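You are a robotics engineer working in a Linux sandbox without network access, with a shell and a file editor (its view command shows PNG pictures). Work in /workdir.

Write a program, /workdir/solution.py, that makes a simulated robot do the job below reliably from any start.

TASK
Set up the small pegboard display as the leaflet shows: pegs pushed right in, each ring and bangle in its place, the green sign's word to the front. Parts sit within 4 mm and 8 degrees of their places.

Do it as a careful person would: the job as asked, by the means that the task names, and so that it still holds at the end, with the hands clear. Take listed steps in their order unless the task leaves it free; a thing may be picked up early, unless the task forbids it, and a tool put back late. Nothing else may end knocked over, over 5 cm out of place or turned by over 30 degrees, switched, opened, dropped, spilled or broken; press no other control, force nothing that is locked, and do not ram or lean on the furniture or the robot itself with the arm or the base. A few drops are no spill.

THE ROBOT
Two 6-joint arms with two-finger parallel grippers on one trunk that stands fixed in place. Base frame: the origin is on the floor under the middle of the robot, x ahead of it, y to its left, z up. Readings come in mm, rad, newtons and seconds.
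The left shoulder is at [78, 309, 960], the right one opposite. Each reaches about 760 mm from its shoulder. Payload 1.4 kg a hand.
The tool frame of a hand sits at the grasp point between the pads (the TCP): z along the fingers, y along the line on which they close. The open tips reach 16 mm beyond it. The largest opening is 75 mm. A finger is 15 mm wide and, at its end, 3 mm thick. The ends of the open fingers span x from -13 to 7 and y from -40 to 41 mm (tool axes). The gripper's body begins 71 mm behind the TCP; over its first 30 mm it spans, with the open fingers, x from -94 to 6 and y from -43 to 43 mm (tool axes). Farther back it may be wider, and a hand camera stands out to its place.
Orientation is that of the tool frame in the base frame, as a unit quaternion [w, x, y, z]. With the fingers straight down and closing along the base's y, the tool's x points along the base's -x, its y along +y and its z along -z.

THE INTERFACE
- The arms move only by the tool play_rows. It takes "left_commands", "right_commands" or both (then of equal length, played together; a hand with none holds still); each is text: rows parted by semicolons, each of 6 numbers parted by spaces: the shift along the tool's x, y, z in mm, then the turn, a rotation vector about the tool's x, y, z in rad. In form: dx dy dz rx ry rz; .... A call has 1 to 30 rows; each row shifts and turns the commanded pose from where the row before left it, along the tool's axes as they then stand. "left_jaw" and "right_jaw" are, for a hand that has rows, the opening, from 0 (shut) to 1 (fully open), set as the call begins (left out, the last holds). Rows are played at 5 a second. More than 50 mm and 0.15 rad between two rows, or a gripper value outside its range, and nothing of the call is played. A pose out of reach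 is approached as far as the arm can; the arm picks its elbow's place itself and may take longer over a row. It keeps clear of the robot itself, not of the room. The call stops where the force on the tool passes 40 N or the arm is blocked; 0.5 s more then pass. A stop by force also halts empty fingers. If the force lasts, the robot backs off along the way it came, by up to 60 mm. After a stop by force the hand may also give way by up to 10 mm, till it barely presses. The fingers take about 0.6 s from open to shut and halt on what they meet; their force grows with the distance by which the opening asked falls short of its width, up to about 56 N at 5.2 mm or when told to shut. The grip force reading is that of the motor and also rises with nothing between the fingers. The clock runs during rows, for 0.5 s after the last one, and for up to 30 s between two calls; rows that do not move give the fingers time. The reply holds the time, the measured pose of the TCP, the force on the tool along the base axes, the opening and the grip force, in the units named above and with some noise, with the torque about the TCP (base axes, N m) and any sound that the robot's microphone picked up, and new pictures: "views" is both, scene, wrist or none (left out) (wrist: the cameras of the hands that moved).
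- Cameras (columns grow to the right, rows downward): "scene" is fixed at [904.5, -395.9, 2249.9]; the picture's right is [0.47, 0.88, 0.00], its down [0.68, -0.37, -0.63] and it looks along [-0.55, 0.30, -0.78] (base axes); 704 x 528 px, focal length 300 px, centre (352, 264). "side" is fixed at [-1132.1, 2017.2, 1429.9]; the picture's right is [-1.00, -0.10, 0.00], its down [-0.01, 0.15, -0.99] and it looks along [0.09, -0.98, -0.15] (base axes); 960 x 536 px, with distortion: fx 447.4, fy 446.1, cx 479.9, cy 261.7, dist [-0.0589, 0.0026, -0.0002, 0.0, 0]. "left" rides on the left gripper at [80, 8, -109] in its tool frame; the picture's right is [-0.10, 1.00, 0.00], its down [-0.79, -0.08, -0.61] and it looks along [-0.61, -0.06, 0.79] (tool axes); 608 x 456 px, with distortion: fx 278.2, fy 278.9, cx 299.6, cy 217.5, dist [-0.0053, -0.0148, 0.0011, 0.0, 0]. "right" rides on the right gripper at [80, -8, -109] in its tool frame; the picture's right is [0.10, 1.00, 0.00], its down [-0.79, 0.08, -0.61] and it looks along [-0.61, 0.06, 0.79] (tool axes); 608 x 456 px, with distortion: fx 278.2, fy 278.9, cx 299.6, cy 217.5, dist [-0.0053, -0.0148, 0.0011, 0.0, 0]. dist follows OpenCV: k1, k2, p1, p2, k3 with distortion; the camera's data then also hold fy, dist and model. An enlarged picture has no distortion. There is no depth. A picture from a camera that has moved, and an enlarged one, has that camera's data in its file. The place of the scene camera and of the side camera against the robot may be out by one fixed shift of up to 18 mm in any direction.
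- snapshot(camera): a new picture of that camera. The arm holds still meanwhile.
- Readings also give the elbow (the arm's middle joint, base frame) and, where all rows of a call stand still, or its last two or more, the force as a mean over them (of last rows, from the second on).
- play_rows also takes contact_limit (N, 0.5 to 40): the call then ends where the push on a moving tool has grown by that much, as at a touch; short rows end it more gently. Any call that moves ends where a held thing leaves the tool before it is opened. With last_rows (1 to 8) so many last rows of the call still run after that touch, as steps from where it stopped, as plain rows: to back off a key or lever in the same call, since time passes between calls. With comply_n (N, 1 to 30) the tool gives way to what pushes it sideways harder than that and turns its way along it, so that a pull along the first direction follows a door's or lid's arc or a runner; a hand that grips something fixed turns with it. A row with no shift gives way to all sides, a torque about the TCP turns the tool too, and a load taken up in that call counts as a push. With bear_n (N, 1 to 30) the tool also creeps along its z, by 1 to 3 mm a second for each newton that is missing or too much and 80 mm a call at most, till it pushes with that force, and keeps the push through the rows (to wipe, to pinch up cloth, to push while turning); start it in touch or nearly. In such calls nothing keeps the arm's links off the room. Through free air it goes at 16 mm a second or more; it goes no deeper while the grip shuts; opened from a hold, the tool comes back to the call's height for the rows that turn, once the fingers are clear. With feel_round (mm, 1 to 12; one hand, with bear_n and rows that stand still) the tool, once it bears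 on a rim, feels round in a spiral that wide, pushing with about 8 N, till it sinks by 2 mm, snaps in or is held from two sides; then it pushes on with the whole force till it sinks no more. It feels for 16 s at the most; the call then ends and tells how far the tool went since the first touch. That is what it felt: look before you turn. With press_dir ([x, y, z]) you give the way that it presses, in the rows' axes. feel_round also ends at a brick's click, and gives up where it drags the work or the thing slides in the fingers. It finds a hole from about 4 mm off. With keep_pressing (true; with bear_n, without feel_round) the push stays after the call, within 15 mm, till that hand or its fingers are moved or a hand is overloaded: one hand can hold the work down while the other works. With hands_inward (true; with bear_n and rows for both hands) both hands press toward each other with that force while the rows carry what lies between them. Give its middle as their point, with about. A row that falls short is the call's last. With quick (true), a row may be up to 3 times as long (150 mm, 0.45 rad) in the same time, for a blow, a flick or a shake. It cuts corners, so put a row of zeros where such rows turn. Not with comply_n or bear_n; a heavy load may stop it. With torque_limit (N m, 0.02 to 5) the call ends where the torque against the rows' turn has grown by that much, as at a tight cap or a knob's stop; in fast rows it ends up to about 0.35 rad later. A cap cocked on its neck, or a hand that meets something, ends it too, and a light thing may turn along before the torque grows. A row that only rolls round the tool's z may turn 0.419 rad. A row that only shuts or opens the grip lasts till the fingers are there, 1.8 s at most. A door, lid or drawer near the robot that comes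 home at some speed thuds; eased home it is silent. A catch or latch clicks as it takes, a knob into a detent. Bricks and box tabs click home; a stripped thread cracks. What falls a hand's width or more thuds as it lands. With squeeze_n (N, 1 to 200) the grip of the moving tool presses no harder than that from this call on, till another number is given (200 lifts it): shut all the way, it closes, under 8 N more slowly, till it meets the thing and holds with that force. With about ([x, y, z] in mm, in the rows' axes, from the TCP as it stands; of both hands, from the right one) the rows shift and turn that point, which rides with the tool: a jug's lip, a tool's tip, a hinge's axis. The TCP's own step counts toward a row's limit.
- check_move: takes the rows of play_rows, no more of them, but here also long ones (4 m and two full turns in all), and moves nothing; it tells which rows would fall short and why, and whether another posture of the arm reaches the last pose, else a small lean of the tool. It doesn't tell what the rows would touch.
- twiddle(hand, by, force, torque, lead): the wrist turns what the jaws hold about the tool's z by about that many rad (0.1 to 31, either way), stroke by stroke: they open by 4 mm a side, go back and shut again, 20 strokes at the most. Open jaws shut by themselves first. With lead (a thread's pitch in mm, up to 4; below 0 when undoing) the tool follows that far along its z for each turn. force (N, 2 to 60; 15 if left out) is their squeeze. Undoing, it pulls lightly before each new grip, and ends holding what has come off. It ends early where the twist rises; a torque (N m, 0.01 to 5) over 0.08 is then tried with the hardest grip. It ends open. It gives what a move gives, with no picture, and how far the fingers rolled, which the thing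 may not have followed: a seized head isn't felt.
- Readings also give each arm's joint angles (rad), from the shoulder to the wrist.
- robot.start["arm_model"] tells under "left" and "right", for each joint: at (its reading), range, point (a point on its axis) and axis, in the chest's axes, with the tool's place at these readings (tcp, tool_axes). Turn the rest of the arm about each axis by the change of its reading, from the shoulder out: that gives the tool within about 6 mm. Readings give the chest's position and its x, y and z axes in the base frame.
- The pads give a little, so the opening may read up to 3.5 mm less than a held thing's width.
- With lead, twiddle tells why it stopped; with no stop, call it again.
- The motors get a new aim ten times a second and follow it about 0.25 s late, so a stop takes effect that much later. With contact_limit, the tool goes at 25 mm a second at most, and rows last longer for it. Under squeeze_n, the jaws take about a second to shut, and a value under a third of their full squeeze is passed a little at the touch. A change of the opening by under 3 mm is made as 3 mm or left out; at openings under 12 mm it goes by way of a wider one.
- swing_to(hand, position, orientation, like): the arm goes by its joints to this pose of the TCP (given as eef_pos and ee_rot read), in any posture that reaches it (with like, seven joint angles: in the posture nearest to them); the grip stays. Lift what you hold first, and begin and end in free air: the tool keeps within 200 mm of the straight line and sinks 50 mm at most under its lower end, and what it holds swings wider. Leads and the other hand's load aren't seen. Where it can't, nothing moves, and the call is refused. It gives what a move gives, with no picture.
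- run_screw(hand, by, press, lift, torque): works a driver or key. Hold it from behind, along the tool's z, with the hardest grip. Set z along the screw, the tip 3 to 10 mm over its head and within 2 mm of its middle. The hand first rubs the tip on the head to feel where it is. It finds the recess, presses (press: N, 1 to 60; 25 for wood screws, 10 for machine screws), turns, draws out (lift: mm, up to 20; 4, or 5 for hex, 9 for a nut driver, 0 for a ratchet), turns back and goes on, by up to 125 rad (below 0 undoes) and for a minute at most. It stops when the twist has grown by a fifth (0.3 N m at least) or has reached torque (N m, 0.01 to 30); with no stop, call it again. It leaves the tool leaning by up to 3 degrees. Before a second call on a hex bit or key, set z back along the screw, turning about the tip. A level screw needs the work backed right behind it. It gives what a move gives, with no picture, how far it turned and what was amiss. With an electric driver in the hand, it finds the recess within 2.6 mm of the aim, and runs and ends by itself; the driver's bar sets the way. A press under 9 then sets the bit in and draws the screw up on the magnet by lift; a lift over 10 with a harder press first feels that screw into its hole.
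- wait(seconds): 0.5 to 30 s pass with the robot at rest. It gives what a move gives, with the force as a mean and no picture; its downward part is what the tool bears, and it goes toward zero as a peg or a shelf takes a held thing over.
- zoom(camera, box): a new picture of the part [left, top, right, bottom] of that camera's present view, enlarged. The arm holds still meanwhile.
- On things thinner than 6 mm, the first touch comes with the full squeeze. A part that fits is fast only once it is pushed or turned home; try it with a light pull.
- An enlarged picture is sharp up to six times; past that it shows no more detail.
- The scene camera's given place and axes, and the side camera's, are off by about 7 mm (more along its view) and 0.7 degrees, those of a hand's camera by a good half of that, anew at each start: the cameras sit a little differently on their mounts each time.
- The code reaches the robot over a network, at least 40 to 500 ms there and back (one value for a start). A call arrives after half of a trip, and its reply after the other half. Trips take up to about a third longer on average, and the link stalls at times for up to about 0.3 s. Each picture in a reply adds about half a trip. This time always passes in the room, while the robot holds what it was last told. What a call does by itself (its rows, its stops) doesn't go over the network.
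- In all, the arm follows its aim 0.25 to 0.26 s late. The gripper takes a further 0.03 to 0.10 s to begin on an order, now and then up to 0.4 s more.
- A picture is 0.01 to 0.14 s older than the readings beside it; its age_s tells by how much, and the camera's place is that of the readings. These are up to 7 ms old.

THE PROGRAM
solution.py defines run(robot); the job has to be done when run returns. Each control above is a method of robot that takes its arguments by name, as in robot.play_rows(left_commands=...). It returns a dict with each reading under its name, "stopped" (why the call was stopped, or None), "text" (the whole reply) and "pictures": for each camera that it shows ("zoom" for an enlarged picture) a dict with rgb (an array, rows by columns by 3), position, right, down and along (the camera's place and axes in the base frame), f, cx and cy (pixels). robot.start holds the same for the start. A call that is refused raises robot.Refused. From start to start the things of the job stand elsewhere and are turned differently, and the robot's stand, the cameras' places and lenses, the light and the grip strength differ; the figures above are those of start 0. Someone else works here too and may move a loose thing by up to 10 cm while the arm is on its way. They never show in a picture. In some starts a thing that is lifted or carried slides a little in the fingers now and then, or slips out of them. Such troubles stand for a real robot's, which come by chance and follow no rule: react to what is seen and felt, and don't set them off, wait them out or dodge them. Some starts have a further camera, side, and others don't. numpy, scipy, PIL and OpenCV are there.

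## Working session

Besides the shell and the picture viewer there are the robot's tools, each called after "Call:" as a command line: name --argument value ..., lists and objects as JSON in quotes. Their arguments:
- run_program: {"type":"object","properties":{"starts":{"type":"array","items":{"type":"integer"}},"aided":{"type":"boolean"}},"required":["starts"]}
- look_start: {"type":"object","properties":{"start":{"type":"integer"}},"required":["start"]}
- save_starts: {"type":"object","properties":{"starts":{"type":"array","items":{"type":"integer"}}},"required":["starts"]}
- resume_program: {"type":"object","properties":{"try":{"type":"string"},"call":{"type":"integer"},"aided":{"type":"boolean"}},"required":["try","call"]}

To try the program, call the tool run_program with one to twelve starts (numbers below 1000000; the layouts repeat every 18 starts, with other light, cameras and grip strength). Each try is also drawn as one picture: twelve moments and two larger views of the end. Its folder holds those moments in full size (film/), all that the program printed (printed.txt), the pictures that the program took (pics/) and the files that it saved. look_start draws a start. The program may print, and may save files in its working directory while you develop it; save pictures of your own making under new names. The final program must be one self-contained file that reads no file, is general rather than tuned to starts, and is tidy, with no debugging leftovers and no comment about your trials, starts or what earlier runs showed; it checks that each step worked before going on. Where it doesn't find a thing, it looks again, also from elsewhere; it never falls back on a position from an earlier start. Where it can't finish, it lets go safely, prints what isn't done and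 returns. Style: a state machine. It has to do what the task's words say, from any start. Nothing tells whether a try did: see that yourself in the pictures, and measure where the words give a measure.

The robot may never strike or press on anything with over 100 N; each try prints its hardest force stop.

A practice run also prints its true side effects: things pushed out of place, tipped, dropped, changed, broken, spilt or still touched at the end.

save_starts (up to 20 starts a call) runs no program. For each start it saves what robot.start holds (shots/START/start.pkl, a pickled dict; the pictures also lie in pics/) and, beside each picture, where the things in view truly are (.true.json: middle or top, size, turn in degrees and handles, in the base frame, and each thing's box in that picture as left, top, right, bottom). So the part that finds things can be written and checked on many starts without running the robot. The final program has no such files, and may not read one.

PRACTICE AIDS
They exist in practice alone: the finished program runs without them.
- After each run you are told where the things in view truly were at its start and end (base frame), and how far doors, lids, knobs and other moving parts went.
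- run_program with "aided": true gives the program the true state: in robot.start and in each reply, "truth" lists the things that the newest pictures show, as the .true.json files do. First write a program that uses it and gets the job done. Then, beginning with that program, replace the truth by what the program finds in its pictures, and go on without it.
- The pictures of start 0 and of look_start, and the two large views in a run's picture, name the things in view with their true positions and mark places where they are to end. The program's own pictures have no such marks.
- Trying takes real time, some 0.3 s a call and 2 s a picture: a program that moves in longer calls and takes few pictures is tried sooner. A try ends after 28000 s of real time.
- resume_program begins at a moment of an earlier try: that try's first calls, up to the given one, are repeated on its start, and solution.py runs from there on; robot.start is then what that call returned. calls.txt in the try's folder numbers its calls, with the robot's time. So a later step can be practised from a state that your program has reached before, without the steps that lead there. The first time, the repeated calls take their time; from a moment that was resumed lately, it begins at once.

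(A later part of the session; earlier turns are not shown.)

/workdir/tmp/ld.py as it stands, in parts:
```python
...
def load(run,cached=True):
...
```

```bash
cd /workdir; cat dev/cal.py dev/see.py
```

```text
from core import *
#BEGIN


# ---------------------------------------------------------------- pictures

class View:
    """A picture of a hand camera with the arm's state at that moment."""

    def __init__(self, arm, picture):
        self.arm, self.read, self.way, self.gap = arm, arm.read, arm.way, arm.gap
        self.rgb = np.ascontiguousarray(picture["rgb"][..., :3])
        self.size = np.array(self.rgb.shape[1::-1])
        self.f = np.array([picture["f"], picture.get("fy", picture["f"])])
        self.centre = np.array([picture["cx"], picture["cy"]])
        self.dist = np.array(picture.get("dist", np.zeros(5)), float)
        self.wobble, self.grey, self.blurs = np.zeros(6), np.zeros(3), {}
        self.place()
        self.open = self.free()

    def blurred(self, sigma):
        sigma = max(round(sigma * 2) / 2, 0.5)
        if sigma not in self.blurs:
            self.blurs = {sigma: cv2.GaussianBlur(self.rgb.astype(np.float32), (0, 0), sigma)}
        return self.blurs[sigma]

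    def place(self):
        self.q = self.read + self.arm.error(self.read, self.way) + self.wobble
        self.tool = forward(self.arm.base, self.q)
        self.pose = self.tool @ self.arm.mount
        self.eye = self.pose[:3, 3]

    def project(self, points):
        """Pixels of points in the base frame; points behind the camera land far outside."""
        local = (np.asarray(points) - self.eye) @ self.pose[:3, :3]
        x = local[..., :2] / np.maximum(local[..., 2:], 1e-3)
        r = np.minimum((x ** 2).sum(-1, keepdims=True), 2.5)
        k1, k2, p1, p2, _ = self.dist
        cross = 2 * x[..., :1] * x[..., 1:]
        x = x * (1 + k1 * r + k2 * r * r) + cross * [p1, p2] + (r + 2 * np.minimum(x * x, 2.5)) * [p2, p1]
        return x * self.f + self.centre

    def normalised(self, pixels):
        K = np.array([[self.f[0], 0, self.centre[0]], [0, self.f[1], self.centre[1]], [0, 0, 1]])
        return cv2.undistortPoints(np.reshape(pixels, (-1, 1, 2)).astype(float), K, self.dist)[:, 0]

    def rays(self, pixels):
        return unit(np.c_[self.normalised(pixels), np.ones(len(pixels))] @ self.pose[:3, :3].T)

    def on_plane(self, pixels, z):
        rays = self.rays(pixels)
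        return self.eye + rays * ((z - self.eye[2]) / np.minimum(rays[:, 2], -1e-3))[:, None]

    def free(self, grow=3.0):
        """Mask of the pixels that the own gripper leaves free; grow is a margin in mm."""
        mask = np.full(self.rgb.shape[:2], 255, np.uint8)
        half = self.gap / 2
        tip = [(6, 0, 16), (6, 3.5, 16), (-7, 0, 16), (-7, 3.5, 16)]
        neck = [(6, 0, -10), (6, 8, -10), (-21, 0, -10), (-21, 6, -10)]
        waist = [(6, 0, -34), (6, 14, -34), (-40, 0, -34), (-40, 10, -34)]
        root = [(6, 0, -52), (6, 22, -52), (-63, 0, -52), (-63, 18, -52), (6, 28, -71), (-94, 0, -60), (-94, 28, -71)]
        solids = [[(x, s * (half + y), z) for x, y, z in part] for s in (-1, 1)
                  for part in (tip + neck, neck + waist, waist + root)]
        solids.append([(x, y, z) for x in (6, -94) for y in (-half - 28, half + 28) for z in (-61, -78)])
        solids.append([(x, y, z) for x in (6, -94) for y in (-45, 45) for z in (-71, -105)])
        solids.append([(x, y, z) for x in (-12, -94) for y in (-34, 34) for z in (-91, -150)])
        corners = grow * np.array([(x, y, z) for x in (-1, 1) for y in (-1, 1) for z in (-1, 1)])
        for solid in solids:
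            points = apply(self.tool, (np.array(solid)[:, None] + corners).reshape(-1, 3))
            hull = cv2.convexHull(np.clip(self.project(points), -2e4, 2e4).round().astype(np.int32))
            cv2.fillConvexPoly(mask, hull, 0)
        return mask

    def sample(self, image, points, border=0):
        """Values of an image of this view at a grid of points in the base frame."""
        pixels = np.clip(self.project(points), -1e4, 1e4).astype(np.float32)
        return cv2.remap(image, pixels[..., 0], pixels[..., 1], cv2.INTER_LINEAR, borderValue=border)


def ground(x0, x1, y0, y1, step, z):
    x, y = np.meshgrid(np.arange(x0, x1, step), np.arange(y0, y1, step), indexing="ij")
    return np.stack([x, y, np.full(x.shape, float(z))], -1)


# ---------------------------------------------------------------- self-calibration

def features(view):
    """SIFT points of the picture as it looks from straight above: normalised pixels, descriptors, places."""
    grid = ground(100, 1100, -700, 700, 1.0, TABLE + 15)
    image = view.sample(cv2.cvtColor(view.rgb, cv2.COLOR_RGB2GRAY), grid)
    steep = (view.eye[2] - TABLE) / np.linalg.norm(grid - view.eye, axis=-1) > 0.42
    mask = cv2.erode((view.sample(view.free(9.0), grid) > 250) * steep * np.uint8(255), np.ones((9, 9), np.uint8))
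    sift = cv2.SIFT_create(1500, contrastThreshold=0.015, enable_precise_upscale=True)
    keys, descriptors = sift.detectAndCompute(image, mask)
    if len(keys) < 2:
        return np.zeros((0, 2)), np.zeros((0, 128), np.float32), np.zeros((0, 3))
    places = np.array([(100 + k.pt[1], -700 + k.pt[0], TABLE + 15) for k in keys])
    local = apply(inv(view.pose), places)
    return local[:, :2] / local[:, 2:], np.sqrt(descriptors / descriptors.sum(1, keepdims=True)), places


def directions(view, x):
    return unit(np.c_[x, np.ones(len(x))] @ view.pose[:3, :3].T)


def match(views, found, gate):
    """Pairs (view, point, view, point) that look alike and whose rays pass within the gate (rad)."""
    pairs = []
    for i, a in enumerate(views):
        for j, b in enumerate(views[:i]):
            if min(len(found[i][0]), len(found[j][0])) < 2:
                continue
            ra, rb = directions(a, found[i][0]), directions(b, found[j][0])
            plane = unit(np.cross(a.eye - b.eye, ra))
            likeness = np.where(np.abs(plane @ rb.T) < gate, found[i][1] @ found[j][1].T, 0)
            best, rows = likeness.argmax(1), np.arange(len(ra))
            first, mutual = likeness[rows, best], likeness.argmax(0)[best] == rows
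            likeness[rows, best] = 0
            good = mutual & (first > 0.9) & (1 - first < 0.55 * (1 - likeness.max(1)))
            good &= np.linalg.norm(found[i][2] - found[j][2][best], axis=1) < 250
            pairs += [(i, k, j, best[k]) for k in rows[good]]
    return pairs


def chains(pairs):
    """Joins pairs into tracks over several views."""
    track_of = {}
    for i, k, j, m in pairs:
        a, b = track_of.setdefault((i, k), {(i, k)}), track_of.setdefault((j, m), {(j, m)})
        if a is not b and not {v for v, _ in a} & {v for v, _ in b}:
            a |= b
            track_of.update({member: a for member in b})
    return [sorted(t) for t in {id(t): t for t in track_of.values()}.values() if len(t) > 1]


SPREAD = np.r_[[0.06] * 6, [0.003] * 6, [0.002] * 6, [3.0] * 3, [0.005] * 3]
WOBBLE = 0.0012


def adjust(views, found, tracks, scales, state):
    """Bundle adjustment of both arms' joint errors and camera mounts; returns the points and their misfit."""
    arms = list(state)
    point = np.array([n for n, track in enumerate(tracks) for _ in track])
    seen_by = np.array([i for track in tracks for i, _ in track])
    x = np.array([found[i][0][k] for track in tracks for i, k in track])
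    size = len(SPREAD) * len(arms)
    prior = 1 / np.r_[np.tile(SPREAD, len(arms)), np.full(6 * len(views), WOBBLE)] ** 2

    def total(values):
        out = np.zeros((len(tracks),) + values.shape[1:])
        np.add.at(out, point, values)
        return out

    weight = np.ones(len(x))
    for scale in scales:
        poses = np.array([v.pose for v in views])[seen_by]
        R, eye = poses[:, :3, :3], poses[:, :3, 3]
        ray = unit(np.einsum("nij,nj->ni", R, np.c_[x, np.ones(len(x))]))
        across = (np.eye(3) - ray[:, :, None] * ray[:, None, :]) * weight[:, None, None]
        pull = np.diag([0, 0, 1e-5])
        points = np.linalg.solve(total(across) + pull + 1e-9 * np.eye(3),
                                 total(across @ eye[..., None]) + pull @ [[0], [0], [TABLE]])[..., 0]
        arm = points[point] - eye
        local = np.einsum("nji,nj->ni", R, arm)
        depth = np.maximum(local[:, 2], 50)
        misfit = 278 * (x - local[:, :2] / depth[:, None])
        lens = np.concatenate([np.broadcast_to(np.eye(2), (len(x), 2, 2)), -(local[:, :2] / depth[:, None])[..., None]], 2)
        by_point = 278 / depth[:, None, None] * lens @ R.transpose(0, 2, 1)
        by_view = np.concatenate([-by_point, np.cross(by_point, arm[:, None])], 2)
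        sound = (local[:, 2] > 80) & (np.abs(points[point, 2] - TABLE - 120) < 150 + 3 * scale)
        weight = sound / (1 + (misfit ** 2).sum(1) / scale ** 2) ** 2 + 1e-6
        w = (weight * sound / max(0.5, 0.4 * scale) ** 2)[:, None, None]
        own = np.linalg.inv(total(w * by_point.transpose(0, 2, 1) @ by_point) + 1e-6 * np.eye(3))
        mixed = np.zeros((len(tracks), len(views), 6, 3))
        mixed[point, seen_by] = w * by_view.transpose(0, 2, 1) @ by_point
        mixed = mixed.reshape(len(tracks), -1, 3)
        reduced = mixed @ own
        H = -np.tensordot(reduced, mixed, ([0, 2], [0, 2]))
        g = -np.einsum("nij,nj->i", reduced, total((w * by_point * misfit[..., None]).sum(1)))
        A = np.zeros((6 * len(views), len(prior)))
        for i, view in enumerate(views):
            mine, rows = seen_by == i, slice(6 * i, 6 * i + 6)
            H[rows, rows] += np.einsum("nki,nkj->ij", w[mine] * by_view[mine], by_view[mine])
            g[rows] += np.einsum("nki,nk->i", w[mine] * by_view[mine], misfit[mine])
            J, first = jacobian(view.arm.base, view.q, view.eye), arms.index(view.arm) * len(SPREAD)
            A[rows, first:first + len(SPREAD)] = np.c_[J, J * view.way, J * gravity(view.arm.base, view.read),
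                                                       np.kron(np.eye(2), view.pose[:3, :3])]
            A[rows, size + 6 * i:size + 6 * i + 6] = J
        values = np.concatenate([state[a][0] for a in arms] + [v.wobble for v in views])
        values += np.linalg.solve(A.T @ H @ A + np.diag(prior), A.T @ g - prior * values)
        for a, new in zip(arms, np.split(values[:size], len(arms))):
            state[a][0] = new
            a.offset, a.play, a.flex = new[:6], new[6:12], new[12:18]
            a.mount = state[a][1] @ pose(rot(new[21:]), new[18:21])
        for view, wobble in zip(views, values[size:].reshape(-1, 6)):
            view.wobble = wobble
            view.place()
    good = sound & (np.linalg.norm(misfit, axis=1) < 1.5)
    return points[total(good * 1.0) >= 3], np.bincount(seen_by[good], minlength=len(views))


def calibrate(views):
    """Finds the arms' true kinematics from the survey; returns the points seen and the support of each view."""
    state = {v.arm: [np.zeros(len(SPREAD)), v.arm.mount] for v in views}
    found = [features(v) for v in views]
    pairs = match(views, found, 0.3)
    pairs = pairs[::len(pairs) // 4000 + 1]
    adjust(views, found, [[p[:2], p[2:]] for p in pairs], (60, 40, 25, 15, 10, 6, 4, 3, 2, 2), state)
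    return adjust(views, found, chains(match(views, found, 0.012)), (4, 3, 2, 1.5, 1.2, 1, 1, 1), state)
from cal import *
#BEGIN


# ---------------------------------------------------------------- shapes of the parts

def circle(centre, u, v, radius, n):
    """Points and tangents of a circle in the plane of the unit vectors u and v."""
    a = (np.arange(n) + 0.5)[:, None] * 2 * np.pi / n
    return centre + radius * (np.cos(a) * u + np.sin(a) * v), np.cos(a) * v - np.sin(a) * u


class Block:
    """A box about its middle, less some boxes (middle, half size) and bores (middle, axis, radius, half length)."""

    def __init__(self, size, cuts=(), bores=(), spacing=4.0):
        self.half, self.bores = np.array(size) / 2, bores
        self.cuts = [(np.array(c, float), np.array(h, float)) for c, h in cuts]
        points, tangents = [], []
        for middle, half in [(np.zeros(3), self.half)] + self.cuts:
            low, high = np.maximum(middle - half, -self.half), np.minimum(middle + half, self.half)
            for k, (along, u, v) in enumerate(np.roll(np.eye(3), -k, 0) for k in range(3)):
                n = max(3, int((high - low)[k] / spacing))
                line = (low[k] + (high - low)[k] * (np.arange(n) + 0.5) / n)[:, None] * along
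                for corner in (a * u + b * v for a in (low, high) for b in (low, high)):
                    around = sum(self.inside(line + corner + 0.2 * (a * u + b * v)) * 1 for a in (-1, 1) for b in (-1, 1))
                    points.append((line + corner)[around % 2 == 1])
                    tangents.append(np.tile(along, (len(points[-1]), 1)))
        for middle, axis, radius, length in bores:
            along, u, v = np.roll(np.eye(3), -axis, 0)
            for end in (-1, 1):
                if abs(middle[axis] + end * length) >= self.half[axis]:
                    centre = np.array(middle) * (1 - along) + end * along * self.half
                    for found, part in zip((points, tangents), circle(centre, u, v, radius, 12 + int(radius))):
                        found.append(part)
        self.points, self.tangents = np.vstack(points), np.vstack(tangents)

    def inside(self, p):
        solid = np.all(np.abs(p) < self.half, -1)
        for middle, half in self.cuts:
            solid &= np.any(np.abs(p - middle) > half, -1)
        candidates = p[solid]
        kept = np.ones(len(candidates), bool)
        for middle, axis, radius, length in self.bores:
            d = (candidates - middle) ** 2
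            kept &= (d[:, axis] > length ** 2) | (d.sum(1) - d[:, axis] > radius ** 2)
        solid[solid] = kept
        return solid

    def edges(self, eye):
        return self.points, self.tangents, np.ones(len(self.points), bool)


class Turned:
    """A body turned about z, from its outline of (radius, z) with z rising; it may have a bore."""

    def __init__(self, outline, bore=0.0, creases=()):
        self.r, self.z = np.array(outline, float).T
        self.bore, self.half = bore, np.array([self.r.max(), self.r.max(), self.z.max()])
        rims = list(outline) + ([(bore, self.z[0]), (bore, self.z[-1])] if bore else [])
        circles = [circle([0, 0, z], np.eye(3)[0], np.eye(3)[1], r, 28 + int(r)) for r, z in rims]
        self.points, self.tangents = (np.vstack(part) for part in zip(*circles))
        self.sharp = np.concatenate([[k in creases or k >= len(outline)] * len(c[0]) for k, c in enumerate(circles)])

    def inside(self, p):
        r = np.hypot(p[..., 0], p[..., 1])
        return (r < np.interp(p[..., 2], self.z, self.r, 0, 0)) & (r > self.bore)

    def edges(self, eye):
        z = np.arange(self.z[0] + 0.4, self.z[-1], 1.5)
        r = np.interp(z, self.z, self.r)
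        slope = (np.interp(z + 0.05, self.z, self.r) - r) / 0.05
        c = (r - slope * (z - eye[2])) / max(np.hypot(eye[0], eye[1]), 1e-6)
        z, r, slope, c = (np.tile(v[np.abs(c) < 1], 2) for v in (z, r, slope, c))
        a = np.arctan2(eye[1], eye[0]) + np.arccos(c) * np.repeat([-1, 1], len(c) // 2)
        points = np.c_[r * np.cos(a), r * np.sin(a), z]
        tangents = unit(np.c_[slope * np.cos(a), slope * np.sin(a), np.ones(len(a))])
        return np.vstack([self.points, points]), np.vstack([self.tangents, tangents]), np.r_[self.sharp, z > 1e9]


HOLES = {(row, column): np.array([0.0, 90.0 - 45 * column, 82.5 - 45 * row]) for row in range(4) for column in range(5)}
FOOT = Block((125, 300, 34), [((8.25, 0, 17), (9.4, 130.7, 26))], spacing=5.0)
BOARD = Block((18, 260, 235), bores=[(h, 0, 5.0, 10) for h in HOLES.values()], spacing=8.0)
SHELF = Block((50, 140, 17), [((0, y, -8.5), (30, 7.7, 7)) for y in (-45, 45)],
              [((0, y, 8.5), 2, 15.8, 3) for y in (-36, 36)], 3.0)
SIGN = Block((31.5, 140, 45), [((0, 0, -22.5), (9.5, 80, 12))], spacing=3.0)
PEG = Turned([(6.5, -39), (9, -36), (9, -33.2), (7, -31.5), (7, 21.2), (4.9, 21.5), (4.9, 37.2), (3.6, 39)])
CONE = Turned([(13, -24), (14, -22.5), (14, -20), (4.2, 21.5), (2.8, 23.5), (1, 24)])
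RING = Turned([(10.6, -4.5), (11.4, -2.2), (11.4, 2.2), (10.6, 4.5)], 9.0, (3, 0))
BANGLE = Turned([(34, -8), (36.3, -4.5), (37, 0), (36.3, 4.5), (34, 8)], 31.0)


# ---------------------------------------------------------------- fitting a shape to pictures

def tint(rgb):
    """Brightness, redness and blueness, as logarithms."""
    r, g, b = np.moveaxis(np.log(np.asarray(rgb, np.float32) + 8), -1, 0)
    return np.stack([(r + g + b) / 3, r - g, b - g], -1)


def hidden(eye, points, boxes):
    """Which points have one of the boxes between them and the eye."""
    out = np.zeros(len(points), bool)
    for T, half in boxes:
        start = apply(inv(T), eye)
        way = apply(inv(T), points) - start
        way = np.where(np.abs(way) < 1e-9, 1e-9, way)
        a, b = (-half - start) / way, (half - start) / way
        enter, leave = np.minimum(a, b).max(1), np.maximum(a, b).min(1)
        out |= (enter < leave) & (leave > 0) & (enter < 0.995)
    return out


def outline(shape, T, view, boxes):
    """Visible edge points of a shape: places, pixels, normals in the picture, and whether they bound the shape."""
    eye = apply(inv(T), view.eye)
    points, tangents, sharp = shape.edges(eye)
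    world = apply(T, points)
    pixels = view.project(world)
    keep = np.all((pixels > 3) & (pixels < view.size - 4), 1) & ~hidden(view.eye, world, boxes)
    keep[keep] = view.open[tuple(pixels[keep].astype(int).T[::-1])] > 0
    back = unit(eye - points)
    keep &= np.linalg.norm(np.cross(back, tangents), axis=1) > 0.25
    points, tangents, sharp, back = points[keep], tangents[keep], sharp[keep], back[keep]
    across = unit(np.cross(back, tangents))
    steps = np.geomspace(0.4, 2 * shape.half.max(), 16)[:, None, None]
    front = np.array([shape.inside(points + s * 0.2 * across + steps * back).any(0) for s in (-1, 1)])
    behind = np.array([shape.inside(points + s * 0.2 * across - np.r_[0 * steps[:1], steps] * back).any(0) for s in (-1, 1)])
    body = front | behind
    bound = body[0] != body[1]
    keep = bound | (sharp & ~front.all(0) & body[0])
    across *= np.where(body[1] & bound, -1, 1)[:, None]
    points, across, tangents = points[keep], across[keep], tangents[keep]
    pixels = view.project(apply(T, points))
    along = unit(view.project(apply(T, points + 0.1 * tangents)) - pixels)
    normals = along[:, ::-1] * [1, -1]
    normals *= np.sign((normals * (view.project(apply(T, points + 0.1 * across)) - pixels)).sum(1))[:, None]
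    return points, pixels, normals, bound[keep]


def edge_candidates(view, colour, pixels, normals, bound, reach):
    """Offsets (px) and strengths of the colour edges on each normal within the reach."""
    step = max(0.7, reach / 28)
    s = np.arange(-int(reach / step) - 4, int(reach / step) + 5) * step
    image = view.blurred(step * 0.7)
    lines = 0
    for side in (-1.2 * step, 0, 1.2 * step):
        at = ((pixels + side * normals[:, ::-1] * [1, -1])[:, None] + s[:, None] * normals[:, None]).astype(np.float32)
        lines = lines + cv2.remap(image, at[..., 0], at[..., 1], cv2.INTER_LINEAR, borderMode=cv2.BORDER_REPLICATE) / 3
    change = np.linalg.norm(lines[:, 2:] - lines[:, :-2], axis=-1)
    like = likeness(tint(lines) - view.grey, colour) if colour else np.ones(lines.shape[:2])
    peak, before, after = change[:, 3:-3], change[:, 2:-4], change[:, 4:-2]
    offsets = s[4:-4] + step * 0.5 * (before - after) / np.minimum(before + after - 2 * peak, -1e-6) * (peak >= before) * (peak > after)
    inner, outer = np.maximum(like[:, :-8], like[:, 2:-6]), like[:, 8:]
    belongs = np.where(bound[:, None], 0.3 * inner + 0.7 * np.clip(inner - outer, 0, 1), 0.6 * np.maximum(inner, outer))
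    contrast = peak / (lines[:, 4:-4].mean(-1) + 40)
    strength = contrast ** 2 / (contrast ** 2 + 0.07 ** 2) * (belongs + 0.03) * (peak >= before) * (peak > after)
    return offsets, strength


class Fit:
    """A fitted pose, the share of the outline that the pictures bear out, and how much outline was in view."""

    def __init__(self, T, support, seen, spread):
        self.pose, self.support, self.seen, self.spread = T, support, seen, spread


def fit(shape, colour, start, views, freedom, reach=6.0, boxes=(), frame=None):
    """Moves a shape from its starting pose until its edges lie on those of the pictures.

    freedom: standard deviations (mm, degrees) of the pose along and about the axes of the frame."""
    frame = start if frame is None else frame
    prior = np.diag(1 / np.r_[freedom[:3], np.radians(freedom[3:])] ** 2)
    axes, T, total = frame[:3, :3], start, np.zeros(6)
    for search in (reach, reach / 2, min(reach / 4, 1.5), 0.0):
        pivot = apply(T @ inv(start), frame[:3, 3])
        rows, candidates = [], []
        for view in views:
            points, pixels, normals, bound = outline(shape, T, view, boxes)
            if len(points) < 5:
                continue
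            world = apply(T, points)
            slope = np.stack([((view.project(world + 0.1 * a) - pixels) * normals).sum(1) / 0.1 for a in np.eye(3)], 1)
            scale = np.median(np.linalg.norm(slope, axis=1))
            grain = max(0.8, 0.14 * scale)
            wide = max(search * scale, 4 * grain)
            offsets, strength = edge_candidates(view, colour, pixels, normals, bound, wide)
            best = np.argsort(-strength, 1)[:, :5]
            rows.append(np.c_[slope @ axes, np.cross(world - pivot, slope) @ axes] / grain)
            candidates.append([np.take_along_axis(offsets, best, 1) / grain, np.take_along_axis(strength, best, 1),
                               np.full((len(points), 1), wide / grain)])
        if not rows:
            return Fit(start, 0.0, 0, np.array(freedom, float))
        J = np.vstack(rows)
        offsets, strength, wide = (np.vstack(part) for part in zip(*candidates))
        step = np.zeros(6)
        for narrow in np.geomspace(0.5, 0.18, 10):
            sigma = np.maximum(wide * narrow, 0.9)
            weight = strength * np.exp(-0.5 * ((offsets - (J @ step)[:, None]) / sigma) ** 2)
            share = weight / (weight.sum(1, keepdims=True) + 0.12)
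            w = share.sum(1) / sigma[:, 0] ** 2 / 4
            aim = (share * offsets).sum(1) / (share.sum(1) + 1e-9)
            H = J.T @ (J * w[:, None]) + prior
            step = np.linalg.solve(H, J.T @ (w * aim) - prior @ total)
        total += step
        T = pose(rot(axes @ step[3:]), pivot + axes @ step[:3]) @ pose(p=-pivot) @ T
    near = np.abs(offsets - (J @ step)[:, None]) < 2
    spread = np.sqrt(np.diag(np.linalg.inv(H))) * [1, 1, 1, 57.3, 57.3, 57.3]
    return Fit(T, float(np.mean((strength * near).max(1) > 0.2)), len(J), spread)
```

```bash
cd /workdir; cat dev/tmpsurvey.py dev/tmplook.py dev/rec.py solution.py tmp/ld.py tmp/draw.py tmp/t1.py
```

```text
from core import *
SURVEY = {
    "right": [[-0.34, -0.23, 2.52, 0.54, 0.75, 1.67], [0.59, 0.58, 1.29, 0.74, 1.14, 1.46],
              [1.01, 0.34, 1.33, 1.12, 1.49, 0.37], [0.29, 0.54, 1.17, 1.2, 1.81, -0.19],
              [0.88, 0.69, 0.84, 1.11, 1.96, -1.36], [0.56, 0.32, 1.38, 1.26, 2.06, -1.69],
              [1.35, -0.16, 2.02, 1.26, 2.31, -1.6], [1.34, -0.8, 2.34, 0.92, 2.13, -1.59],
              [1.1, 0.21, 2.22, 0.79, 2.3, -1.15], [1.24, 0.33, 2.3, -0.3, 2.42, -1.72],
              [0.72, 0.09, 2.54, -0.3, 2.03, -1.58], [0.4, -0.3, 2.2, 0.6, 1.57, 0.0]],
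    "left": [[0.39, -0.24, 2.05, 0.85, 2.32, -1.57], [0.22, 0.09, 1.68, 1.29, 2.26, -1.71],
             [-0.62, 0.72, 0.9, 0.99, 1.86, -1.77], [-0.85, 0.55, 1.0, 1.27, 1.69, 0.12],
             [-0.16, 0.28, 1.16, 1.33, 1.53, 0.3], [-1.4, 0.34, 1.31, 1.33, 1.03, 1.41],
             [-0.87, 0.57, 1.12, 0.8, 1.27, 1.72], [-1.3, 0.21, 1.67, 1.27, 0.93, 1.53],
             [-1.12, 0.48, 2.11, -0.05, 0.72, 1.59], [-1.4, 0.1, 2.35, -0.2, 1.0, 1.3],
             [-1.32, -0.5, 2.25, 1.13, 0.77, 1.6], [-0.7, -0.5, 2.0, 0.9, 1.57, 0.0]]}
def zone(x0,x1,y0,y1,z1): return (shift((x0+x1)/2,(y0+y1)/2,(700+z1)/2),np.array([(x1-x0)/2,(y1-y0)/2,(z1-700)/2]))
UNSEEN=[zone(130,1200,-1000,1000,800),zone(200,830,150,500,990),zone(570,1200,-1000,1000,980)]
def park(a): return np.array([0.6*a.sign,-0.6,1.9,1.2,np.pi/2,0])
from cal import *
from tmpsurvey import *
import pickle
def setup(robot):
    A={n:Arm(robot,n) for n in('left','right')}; A['left'].other=A['right']; A['right'].other=A['left']
    V=[];S=[]
    a=A['left']; a.line(moved(a.pose,[0,0,max(1,1025-a.pose[2,3])]))
    a.go(park(a),UNSEEN)
    for n in('right','left'):
        a=A[n]
        for q in SURVEY[n]:
            a.go(q,UNSEEN); a.rest(); a.take(robot.wait(seconds=0.5)); p=robot.snapshot(camera=n)['pictures'][n]
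            V.append(View(a,p)); S.append(dict(arm=n,read=a.read,way=a.way,gap=a.gap,pic=p))
        a.go(park(a),UNSEEN)
    pickle.dump(dict(V=S,start=robot.start),open('survey.pkl','wb'))
    P,N=calibrate(V)
    c={n:(a.offset,a.play,a.flex,a.mount) for n,a in A.items()}; c.update(w=[v.wobble for v in V],P=P,N=N)
    pickle.dump(c,open('cal.pkl','wb'))
    return A,V
def viewpoint(a,P,az,el,dist,boxes):
    rng=np.random.default_rng(0); best=None; Ts=[];cost=[]
    for k in range(1500):
        d=rng.normal(0,1,3)*[10,8,40]*rng.uniform(0,2.5); u,v=rng.uniform(-.6,.6),rng.uniform(-.6,-.3)
        ray=turn('z',az+d[0])[:3,:3]@turn('y',el+d[1])[:3,:3]@[1,0,0]
        R=Rotation.align_vectors([ray],[unit(np.array([u,v,1]))])[0].as_matrix(); R=rot(ray*rng.uniform(-np.pi,np.pi))@R
        Ts.append(pose(R,P-ray*max(150,dist+d[2]))@inv(a.mount)); cost.append(np.sum((d/[10,6,60])**2)+u*u)
    Q=a.solve(np.array(Ts)); ok=np.where(a.room(Q)>0.03)[0]; ok=ok[(a.clearance(Q[ok],boxes)>20)&(a.apart(Q[ok])>40)] if len(ok) else ok
    if len(ok)==0: return None
    return Q[ok[np.argmin(np.array(cost)[ok])]]
Z=[]
def zoom(a,P,half,tag=''):
    a.rest(); a.take(a.robot.wait(seconds=0.5))
    v=View(a,a.robot.start['pictures'][a.name]); u=v.project(P); s=min(227,max(38,half*278/apply(inv(v.pose),P)[2]))
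    c=np.clip(u,[s*4/3,s],[608-s*4/3,456-s])
    p=a.robot.zoom(camera=a.name,box=[int(x) for x in np.r_[c-[s*4/3,s],c+[s*4/3,s]].clip(0)])['pictures']['zoom']
    Z.append(dict(arm=a.name,read=a.read,way=a.way,gap=a.gap,pic=p,tag=tag)); pickle.dump(Z,open('zooms.pkl','wb'))
    cv2.imwrite('z%02d_%s.png'%(len(Z)-1,tag),p['rgb'][...,::-1])
    return View(a,p)
def tpose(t): return moved(turn('z',t['yaw']),t['centre'])
"development only: logs calls and saves state"
import pickle, time, numpy as np
np.set_printoptions(precision=2,suppress=True,linewidth=200)
class Rec:
    def __init__(s,robot):
        s.robot=robot; s.start=robot.start; s.Refused=robot.Refused; s.log=[]; s.n=0; s.truth=robot.start.get('truth')
    def __getattr__(s,name):
        f=getattr(s.robot,name)
        def g(**kw):
            s.n+=1; r=f(**kw)
            if r.get('truth'): s.truth=r['truth']
            s.log.append(dict(n=s.n,name=name,kw=kw,r={k:v for k,v in r.items() if k!='pictures'}))
            return r
        return g
    def save(s): pickle.dump(s.log,open('log.pkl','wb'))
import sys,re; sys.path.insert(0,'/workdir/dev')
from rec import *
from tmplook import *
def run(robot):
  robot=Rec(robot); T=robot.start['truth']; O={}
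  def tr(n,k=0): return [t for t in T if t['name']==n][k]
  def probe(a,q):
      keep=a.command; Q=np.linspace(inverse(a.base,a.command),q,31)[1:]; txt=a.rows(Q); a.command=keep
      try: r=robot.check_move(**{a.name+'_commands':txt})
      except robot.Refused as e: return Q,'refused '+str(e)
      return Q,r['text']
  try:
    A,V=setup(robot); rng=np.random.default_rng(0)
    B=[zone(130,1200,-1000,1000,795),(tpose(tr('small pegboard')),np.array([140,25,125.])),zone(tr('display foot')['centre'][0]+150,1200,-1000,1000,1100)]
    c=lambda n,k=0: np.array(tr(n,k)['centre'])
    foot=c('display foot'); sign=(foot+c('small pegboard'))/2*[1,1,0]+[0,50,760]
    a=A['right']; a.go(np.array([0.6,0.0,2.2,0.3,1.57,0]),B)
    O['self']=[probe(a,np.array([rng.uniform(-.3,1.6),rng.uniform(-1,.8),rng.uniform(2.4,3.04),rng.uniform(-1.5,1.5),rng.uniform(.3,2.8),rng.uniform(-2,2)])) for k in range(120)]
    jobs=[('right','bangle2',c('resin bangle',2),-20,30,180,45),
      ('right','board',c('small pegboard'),80,10,330,140),('right','leaflet',foot+[230,-230,60],0,35,300,100),('right','shelfside',c('ring shelf'),85,25,250,60),
      ('left','shelf',c('ring shelf'),0,88,200,80),('left','shelfside',c('ring shelf'),-80,25,220,60),('left','signend',sign+[-70,0,0],-10,20,220,45),('left','sign',sign,0,85,260,90),('left','signside',sign,60,45,260,90),
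      ('left','rack',c('small pegboard')*[1,1,0]+[-60,0,765],0,20,280,70)]
    last='right'
    for h,tag,P,az,el,d,half in jobs:
        a=A[h]
        if h!=last: A[last].go(park(A[last]),B); last=h
        q=viewpoint(a,P,az,el,d,B)
        if q is None: print('no view',tag); continue
        try: a.go(q,B); zoom(a,P,half,tag)
        except Trouble as e: print(tag,e)
    a=A['left']; a.go(moved(hand(-45,30),[350,30,900]),B); a.grip(50)
    for g in (75,20): a.grip(g); zoom(a,apply(a.pose,[0,0,5]),45,'fingers')
    a=A['right']; a.go(moved(hand(45,50),[330,-170,900]),B)
    for g in (75,20): a.grip(g); zoom(a,apply(a.pose,[0,0,5]),45,'fingers')
    O['arms']=[]; O['lq']=A['left'].read
    while len(O['arms'])<60:
        q=a.solve(moved(hand(rng.uniform(10,90),rng.uniform(20,95),rng.uniform(-100,100)),A['left'].pose[:3,3]+rng.normal(0,25,3)+[0,10,15]))
        if a.room(q)>0.05: O['arms'].append(probe(a,a.to_read(q)))
    A['left'].go(park(A['left']),B)
    O['touch']=[]
    for h,P,hd,pt in(('right',[470,-20],20,0),('right',[490,-10],30,40),('left',[495,60],-30,0),('left',[490,20],-30,40)):
        a=A[h]; a.grip(0)
        if h=='left': A['right'].go(park(A['right']),B)
        G=moved(hand(hd,pt),P+[830]); a.go(G,B); a.line(moved(G,[0,0,-60])); a.settle(moved(G,[0,0,-60]),tolerance=2)
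        ok=a.line(moved(G,[0,0,-90]),step=3,contact_limit=5); txt=a.reply['text']
        tip=apply(a.pose,[[6,0,16],[-7,0,16]])[:,2].min(); print(h,pt,ok,a.reply['stopped'],'tip',round(tip,1),a.force)
        rows=[]; q0=a.read
        for dz in(0,0,4,8,12,16,20,0):
            a.send([inverse(a.base,moved(forward(a.base,q0),[0,0,-dz]))]*3); rows.append((dz,a.read,inverse(a.base,a.command),a.force,a.reply[h+'_wrist_torque'],apply(a.pose,[[6,0,16],[-7,0,16]])[:,2].min()))
        O['touch'].append((h,txt,rows)); a.line(G)
  finally:
    robot.save(); pickle.dump(O,open('O.pkl','wb'))
import sys,pickle,time; sys.path.insert(0,'/workdir/dev')
from cal import *
np.set_printoptions(precision=2,suppress=True,linewidth=200)
def load(run,cached=True):
    import os
    D=pickle.load(open(run+'/survey.pkl','rb'))
    class R: start=D['start']
    A={n:Arm(R,n) for n in('left','right')}; A['left'].other=A['right']; A['right'].other=A['left']
    V=[]
    for v in D['V']:
        a=A[v['arm']]; a.read,a.way,a.gap=v['read'],v['way'],v['gap']; V.append(View(a,v['pic']))
    if cached and os.path.exists(run+'/cal.pkl'):
        c=pickle.load(open(run+'/cal.pkl','rb'))
        for n,a in A.items(): a.offset,a.play,a.flex,a.mount=c[n]
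        for v,w in zip(V,c['w']): v.wobble=w; v.place()
        return A,V,D,c['P'],c['N']
    P,N=calibrate(V)
    c={n:(a.offset,a.play,a.flex,a.mount) for n,a in A.items()}; c.update(w=[v.wobble for v in V],P=P,N=N)
    pickle.dump(c,open(run+'/cal.pkl','wb'))
    return A,V,D,P,N
if __name__=='__main__':
  for run in sys.argv[1:]:
    t=time.time(); A,V,D,P,N=load(run,False); print(run,round(time.time()-t),len(P),N)
    for n,a in A.items():
        m0=Arm(a.robot,n).mount; d=inv(m0)@a.mount
        print(' ',n,np.degrees(a.offset),'play',a.play*1000,'flex',a.flex*1000,'mount',a.mount[:3,3]-m0[:3,3],np.degrees(log(d[:3,:3])),'\n    wob',np.std([v.wobble for v in V if v.arm is a],0)*1000)
    h,e=np.histogram(P[:,2],np.arange(730,790,2)); print(' ',dict(zip(e.tolist(),h.tolist())))
from rect import *
from see import *
def draw(v,items,crop=None,scale=1,boxes=()):
    im=v.rgb[...,::-1].copy(); off=np.zeros(2)
    if crop is not None:
        c=v.project(crop[0]); h=crop[1]*v.f[0]/np.linalg.norm(np.array(crop[0])-v.eye); scale=228/h; off=c-[h*4/3,h]
    im=cv2.warpAffine(im,np.array([[scale,0,-off[0]*scale],[0,scale,-off[1]*scale]]),(608,456),flags=cv2.INTER_CUBIC)
    for sh,T in items:
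        p,px,n,b=outline(sh,T,v,boxes)
        for u,bb in zip((px-off)*scale,b): cv2.circle(im,(int(u[0]*8),int(u[1]*8)),8,(0,0,255) if bb else (0,255,0),-1,cv2.LINE_AA,3)
    return im
def sheet(ims,cols=3,out='m.png',s=1):
    ims=list(ims)+[0*ims[0]]*(-len(ims)%cols)
    im=np.vstack([np.hstack(ims[i:i+cols]) for i in range(0,len(ims),cols)]); cv2.imwrite(out,cv2.resize(im,None,fx=s,fy=s,interpolation=cv2.INTER_AREA))
def P(x,y,z,yaw=0): return moved(turn('z',yaw),[x,y,z])
from draw import *
Z,V,D=zooms('../runs/012_start21'); Y,_,_=zooms('../runs/013_start21')
fr=(5,5,3,1,1,3); ims=[]
def go(name,sh,T,vs,show,fr=fr):
    t=time.time(); f=fit(sh,None,T,vs,fr,3); print(name,f.pose[:3,3],round(yaw_of(f.pose),2),f.pose[:3,2],round(f.support,2),f.seen,f.spread,round(time.time()-t,2))
    for v in show: ims.append(draw(v,[(sh,f.pose)]))
    return f.pose
go('foot',FOOT,P(578.5,123,757,1),[Z['foot'],Z['footend'],Z['foot2']],[Z['foot2']])
go('peg',PEG,P(394,54,759,-14)@turn('y',90),[Z['peg'],Z['pegside'],Z['pegend']],[Z['peg']])
go('peg',PEG,P(386,20,759,-14)@turn('y',90),[Z['peg'],Z['pegside'],Z['pegend']],[Z['pegside']])
go('cone',CONE,P(685,23,764),[Z['cone'],Z['cone2']],[Z['cone'],Z['cone2']])
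go('ring',RING,P(556.5,-122,744.5),[Z['ring'],Z['ring2']],[Z['ring2']])
go('bangle',BANGLE,P(356.5,-188,748),[Z['bangle'],Y['bangle2']],[Y['bangle2']])
go('shelf',SHELF,P(386.5,278.5,748.5,88),[Y['shelf'],Y['shelfside'],Y['shelfside5']],[Y['shelfside']])
go('sign',SIGN,P(559,348,762.5,90),[Y['sign'],Y['signend'],Y['signside']],[Y['signend']])
sheet(ims)
```

View /workdir/start0/pics/000_scene.png

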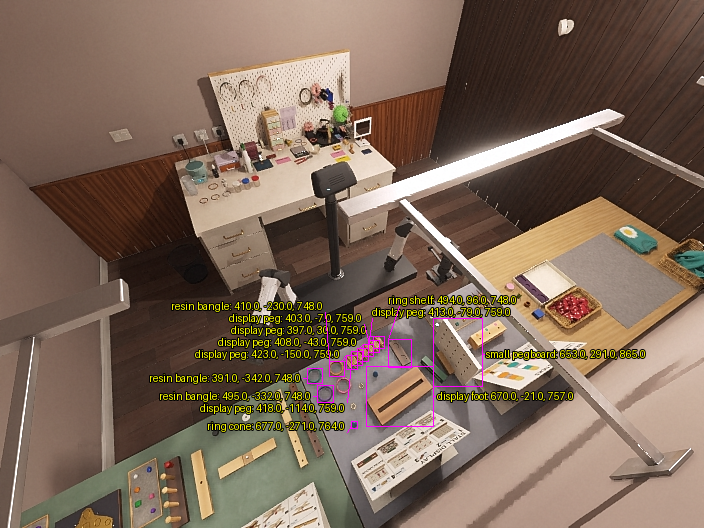

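View /workdir/runs/013_start21/z02_leaflet.png

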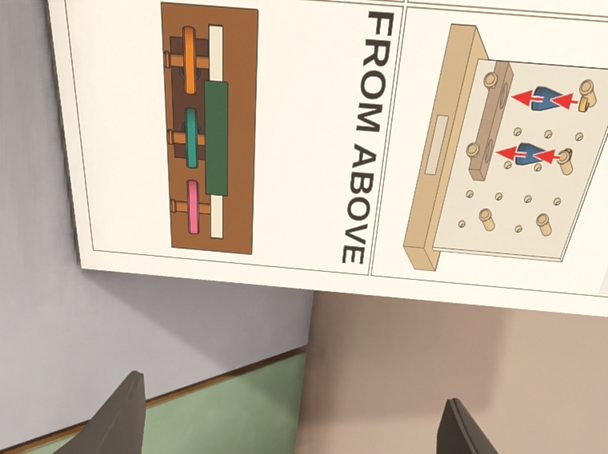

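```bash
cd /workdir; cat tmp/rect.py tmp/ortho.py tmp/list.py tmp/mont.py; ls runs/013_start21 runs/003_start8/pics shots/0 shots/0/pics; cat runs/013_start21/printed.txt | head -60
```

```text
from ld import *
def zooms(run):
    A,V,D,P,N=load(run); out={}
    for i,z in enumerate(pickle.load(open(run+'/zooms.pkl','rb'))):
        a=A[z['arm']]; a.read,a.way,a.gap=z['read'],z['way'],z['gap']; out[z['tag']+('' if z['tag'] not in out else str(i))]=View(a,z['pic'])
    return out,V,D
def rect(v,o,ex,ey,w,h,W=640,H=420,step=10):
    s=max(w/W,h/H); u,t=np.meshgrid((np.arange(W)-W/2)*s,(H/2-np.arange(H))*s)
    im=v.sample(v.rgb,np.array(o)+u[...,None]*np.array(ex)+t[...,None]*np.array(ey))[...,::-1].copy()
    im=(255*(im/255.)**0.7).astype(np.uint8)
    for k in range(-40,41):
        x=int(round(W/2+k*step/s)); y=int(round(H/2-k*step/s)); ov=im.copy()
        cv2.line(ov,(x,0),(x,H),(0,255,255)); cv2.line(ov,(0,y),(W,y),(0,255,255)); im=cv2.addWeighted(ov,.3,im,.7,0)
        if k%2==0: cv2.putText(im,str(k*step),(x+1,10),0,.35,(255,255,255)); cv2.putText(im,str(k*step),(0,y-1),0,.35,(255,255,255))
    return im
def ax(deg): return np.array([np.cos(np.radians(deg)),np.sin(np.radians(deg)),0])
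if __name__=='__main__':
    Z,V,D=zooms('../runs/012_start21'); Y,_,_=zooms('../runs/013_start21')
    ims=[rect(Z['foot'],[584,124,774],ax(-89),ax(1),320,150),
     rect(Z['peg'],[398,55,759],ax(-14),ax(76),90,50,step=5),
     rect(Y['shelf'],[393,280,757],ax(-2),ax(88),150,60,step=5),
     rect(Y['shelfside'],[393,255,748],ax(-2),UP,150,40,step=5),
     rect(Y['sign'],[575,350,785],ax(0),ax(90),170,60,step=5),
     rect(Z['cone'],[650,-69,764],ax(-80),UP,60,60,step=5),
     rect(Z['ring'],[562,-120,749],ax(0),ax(90),34,34,step=2),
     rect(Z['bangle'],[363,-186,756],ax(0),ax(90),90,90,step=5),
     rect(Z['foot2'],[584,240,774],ax(-89),ax(1),120,80,step=5)]
    cv2.imwrite('m.png',np.vstack([np.hstack(ims[i:i+3]) for i in(0,3,6)]))
from ld import *
import json
run=sys.argv[1]; z=float(sys.argv[2]); A,V,D,P,N=load(run)
x0,x1,y0,y1=150,830,-450,450
g=ground(x0,x1,y0,y1,0.7,z); acc=[];W=[]
for v in V:
    im=v.sample(v.rgb,g).astype(np.float32); d=np.linalg.norm(g-v.eye,axis=-1); st=(v.eye[2]-z)/d
    w=(v.sample(v.free(5),g)>250)*st**12/d**2
    acc.append(im*w[...,None]);W.append(w)
im=(np.sum(acc,0)/(np.sum(W,0)[...,None]+1e-30)).astype(np.uint8)[...,::-1].copy()
def px(p): return (int(round((p[1]-y0)/0.7*8)),int(round((p[0]-x0)/0.7*8)))
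for t in D['start']['truth']:
    c=np.array(t['centre']); s=t['size']
    if t['name'] in('resin bangle','wide band ring','ring cone'): cv2.circle(im,px(c),int(s[0]/2/.7*8),(0,255,0),1,cv2.LINE_AA,3)
    else:
        if t['name']=='display peg': s=[18,78]
        R=turn('z',t['yaw'])[:3,:3]; pts=[px(c+R@[a*s[0]/2,b*s[1]/2,0]) for a,b in((1,1),(1,-1),(-1,-1),(-1,1))]
        cv2.polylines(im,[np.array(pts)],True,(0,255,0),1,cv2.LINE_AA,3)
cv2.imwrite('m.png',im[::-1,::-1])
import json,glob,pickle
for s in range(18):
    th={}
    d=pickle.load(open(f'shots/{s}/start.pkl','rb'))
    print('---',s,list(d['pictures']),d['left_eef_pos'],d['right_eef_pos'],d['chest position'],d['pictures']['scene']['position'], d['pictures']['scene']['f'], d['pictures']['scene']['rgb'].shape, d['pictures']['left']['f'], d['pictures']['left']['rgb'].shape)
    for f in glob.glob(f'shots/{s}/pics/*.true.json'):
        for t in json.load(open(f))['things']:
            th[(t['name'],tuple(t['centre']))]=t
    for k in sorted(th):
        t=th[k]
        print('  ',t['name'],t['centre'],t['size'],t['yaw'],t['tilt'],{a:b for a,b in t.items() if a not in('name','centre','size','yaw','tilt','box','foot_top_z')})
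import sys,cv2,numpy as np
def mont(files,out,cols=3,scale=1.0):
    ims=[cv2.imread(f) for f in files]
    h=max(i.shape[0] for i in ims); w=max(i.shape[1] for i in ims)
    rows=(len(ims)+cols-1)//cols
    M=np.zeros((rows*h,cols*w,3),np.uint8)
    for k,i in enumerate(ims):
        i=i.copy()
        cv2.putText(i,files[k][-28:],(4,14),0,0.45,(0,255,255),1)
        M[k//cols*h:k//cols*h+i.shape[0],k%cols*w:k%cols*w+i.shape[1]]=i
    if scale!=1: M=cv2.resize(M,None,fx=scale,fy=scale,interpolation=cv2.INTER_AREA if scale<1 else cv2.INTER_CUBIC)
    cv2.imwrite(out,M)
if __name__=='__main__':
    mont(sys.argv[4:],sys.argv[1],int(sys.argv[2]),float(sys.argv[3]))
runs/003_start8/pics:
000_left.json
000_left.png
000_right.json
000_right.png
000_scene.json
000_scene.png
000_side.json
000_side.png
001_zoom.json
001_zoom.png
002_zoom.json
002_zoom.png
003_zoom.json
003_zoom.png
004_zoom.json
004_zoom.png
005_zoom.json
005_zoom.png
006_zoom.json
006_zoom.png
007_zoom.json
007_zoom.png
008_zoom.json
008_zoom.png

runs/013_start21:
O.pkl
cal.pkl
calls.txt
film
film.png
log.pkl
pics
printed.txt
solution.py
survey.pkl
z00_bangle2.png
z01_board.png
z02_leaflet.png
z03_shelfside.png
z04_shelf.png
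z05_shelfside.png
z06_signend.png
z07_sign.png
z08_signside.png
z09_rack.png
z10_fingers.png
z11_fingers.png
z12_fingers.png
z13_fingers.png
zooms.pkl

shots/0:
pics
start.pkl

shots/0/pics:
000_left.json
000_left.png
000_left.true.json
000_right.json
000_right.png
000_right.true.json
000_scene.json
000_scene.png
000_scene.true.json
000_side.json
000_side.png
000_side.true.json
Traceback (most recent call last):
  File "solution.py", line 44, in run
    G=moved(hand(hd,pt),P+[830]); a.go(G,B); a.line(moved(G,[0,0,-60])); a.settle(moved(G,[0,0,-60]),tolerance=2)
                                  ~~~~^^^^^
  File "/workdir/dev/core.py", line 412, in go
    raise Trouble("the %s arm does not reach" % self.name)
core.Trouble: the right arm does not reach
```

```bash
cd /workdir; python - <<'E'
import cv2
im=cv2.imread('runs/013_start21/z02_leaflet.png')[0:270,150:270]
im=cv2.resize(im,None,fx=5,fy=5,interpolation=cv2.INTER_CUBIC)
im=cv2.rotate(im,cv2.ROTATE_90_COUNTERCLOCKWISE)
cv2.imwrite('tmp/m.png',im)
E
python - <<'E'
import json,glob,pickle,os
os.chdir('/workdir')
for s in range(18):
    th={}
    for f in glob.glob(f'shots/{s}/pics/*.true.json'):
        for t in json.load(open(f))['things']:
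            th[(t['name'],tuple(t['centre']))]=t
    o=[]
    for nm,ab in(('display foot','F'),('small pegboard','B'),('ring shelf','S'),('display peg','P'),('ring cone','C'),('wide band ring','R'),('resin bangle','G')):
        L=[th[k] for k in sorted(th) if k[0]==nm]
        if ab=='P': L=sorted(L,key=lambda t:t['centre'][1]); L=[L[0],L[-1]]
        o.append(ab+' '+' '.join('(%d,%d%s)'%(t['centre'][0],t['centre'][1],',%d'%t['yaw'] if ab in'FBSP' else '') for t in L))
    print(s,' '.join(o))
E
```

```text
0 F (670,-21,-86) B (653,291,-4) S (494,96,-1) P (423,-150,-82) (397,30,-82) C (530,-71) (677,-271) R (546,-162) (608,-239) G (391,-342) (410,-230) (495,-332)
1 F (466,83,-92) B (473,362,-4) S (289,294,-79) P (314,-11,-79) (278,168,-79) C (520,-166) (571,-87) R (435,-106) (492,-260) G (245,-248) (261,-125) (354,-230)
2 F (519,-43,-78) B (476,272,-2) S (277,146,-19) P (234,-121,-101) (269,58,-101) C (363,-117) (576,-241) R (458,-340) (471,-266) G (241,-340) (254,-224) (379,-351)
3 F (584,124,-89) B (555,430,-2) S (393,280,-2) P (390,21,-104) (433,198,-104) C (650,-69) (690,24) R (562,-120) (607,-119) G (363,-186) (370,-80) (480,-200)
4 F (600,-35,-83) B (452,271,-11) S (418,152,6) P (383,-135,-88) (377,47,-88) C (481,-88) (695,-366) R (593,-298) (645,-292) G (354,-234) (360,-340) (472,-347)
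5 F (564,16,-95) B (491,305,-10) S (397,194,1) P (348,-67,-101) (381,112,-101) C (624,-293) (679,-139) R (528,-191) (609,-221) G (335,-177) (378,-296) (479,-297)
6 F (491,55,-81) B (424,368,3) S (233,263,5) P (240,2,-83) (219,183,-83) C (466,-158) (543,-196) R (359,-157) (427,-241) G (197,-209) (209,-103) (333,-235)
7 F (430,-25,-90) B (458,286,4) S (282,156,180) P (236,-96,-93) (246,86,-93) C (527,10) (555,-271) R (396,-254) (428,-355) G (183,-313) (193,-197) (309,-327)
8 F (494,85,-93) B (355,362,-5) S (312,242,-12) P (363,-13,-72) (305,160,-72) C (594,-12) (610,55) R (482,-111) (570,-138) G (243,-214) (264,-113) (360,-230)
9 F (536,-16,-95) B (534,299,5) S (344,154,-24) P (289,-121,-102) (328,57,-102) C (404,-136) (649,-124) R (494,-295) (622,-236) G (296,-216) (298,-339) (404,-330)
10 F (660,-60,95) B (541,263,-12) S (440,164,-3) P (410,-70,-127) (519,76,-127) C (478,-143) (765,-251) R (545,-156) (711,-288) G (410,-238) (419,-344) (528,-333)
11 F (450,3,-82) B (411,299,-1) S (329,209,176) P (305,-65,-80) (274,115,-80) C (440,-259) (557,-225) R (421,-189) (506,-228) G (209,-289) (210,-152) (321,-277)
12 F (670,26,89) B (516,324,-8) S (325,212,-88) P (365,-94,-84) (347,87,-84) C (507,18) (567,-84) R (575,-160) (664,-198) G (346,-184) (350,-294) (465,-290)
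13 F (545,76,-90) B (480,362,0) S (388,248,15) P (347,-24,-88) (341,158,-88) C (643,-183) (648,47) R (639,-243) (639,-95) G (344,-248) (348,-147) (466,-233)
14 F (528,126,-93) B (484,414,-18) S (318,287,3) P (319,19,-99) (346,200,-99) C (406,16) (661,150) R (502,-98) (595,-137) G (295,-198) (312,-89) (415,-190)
15 F (552,-13,-86) B (453,301,5) S (273,216,-5) P (286,-79,-106) (335,97,-106) C (429,93) (514,-235) R (456,-198) (519,-312) G (246,-168) (248,-290) (369,-282)
16 F (652,99,-95) B (476,404,-8) S (455,299,2) P (350,42,-116) (431,205,-116) C (538,141) (679,-101) R (591,-129) (617,-209) G (356,-77) (368,-195) (462,-171)
17 F (674,-109,-72) B (643,222,-9) S (424,141,9) P (399,-182,-105) (445,-5,-105) C (513,-134) (744,-327) R (654,-309) (699,-384) G (402,-394) (411,-272) (522,-394)
```

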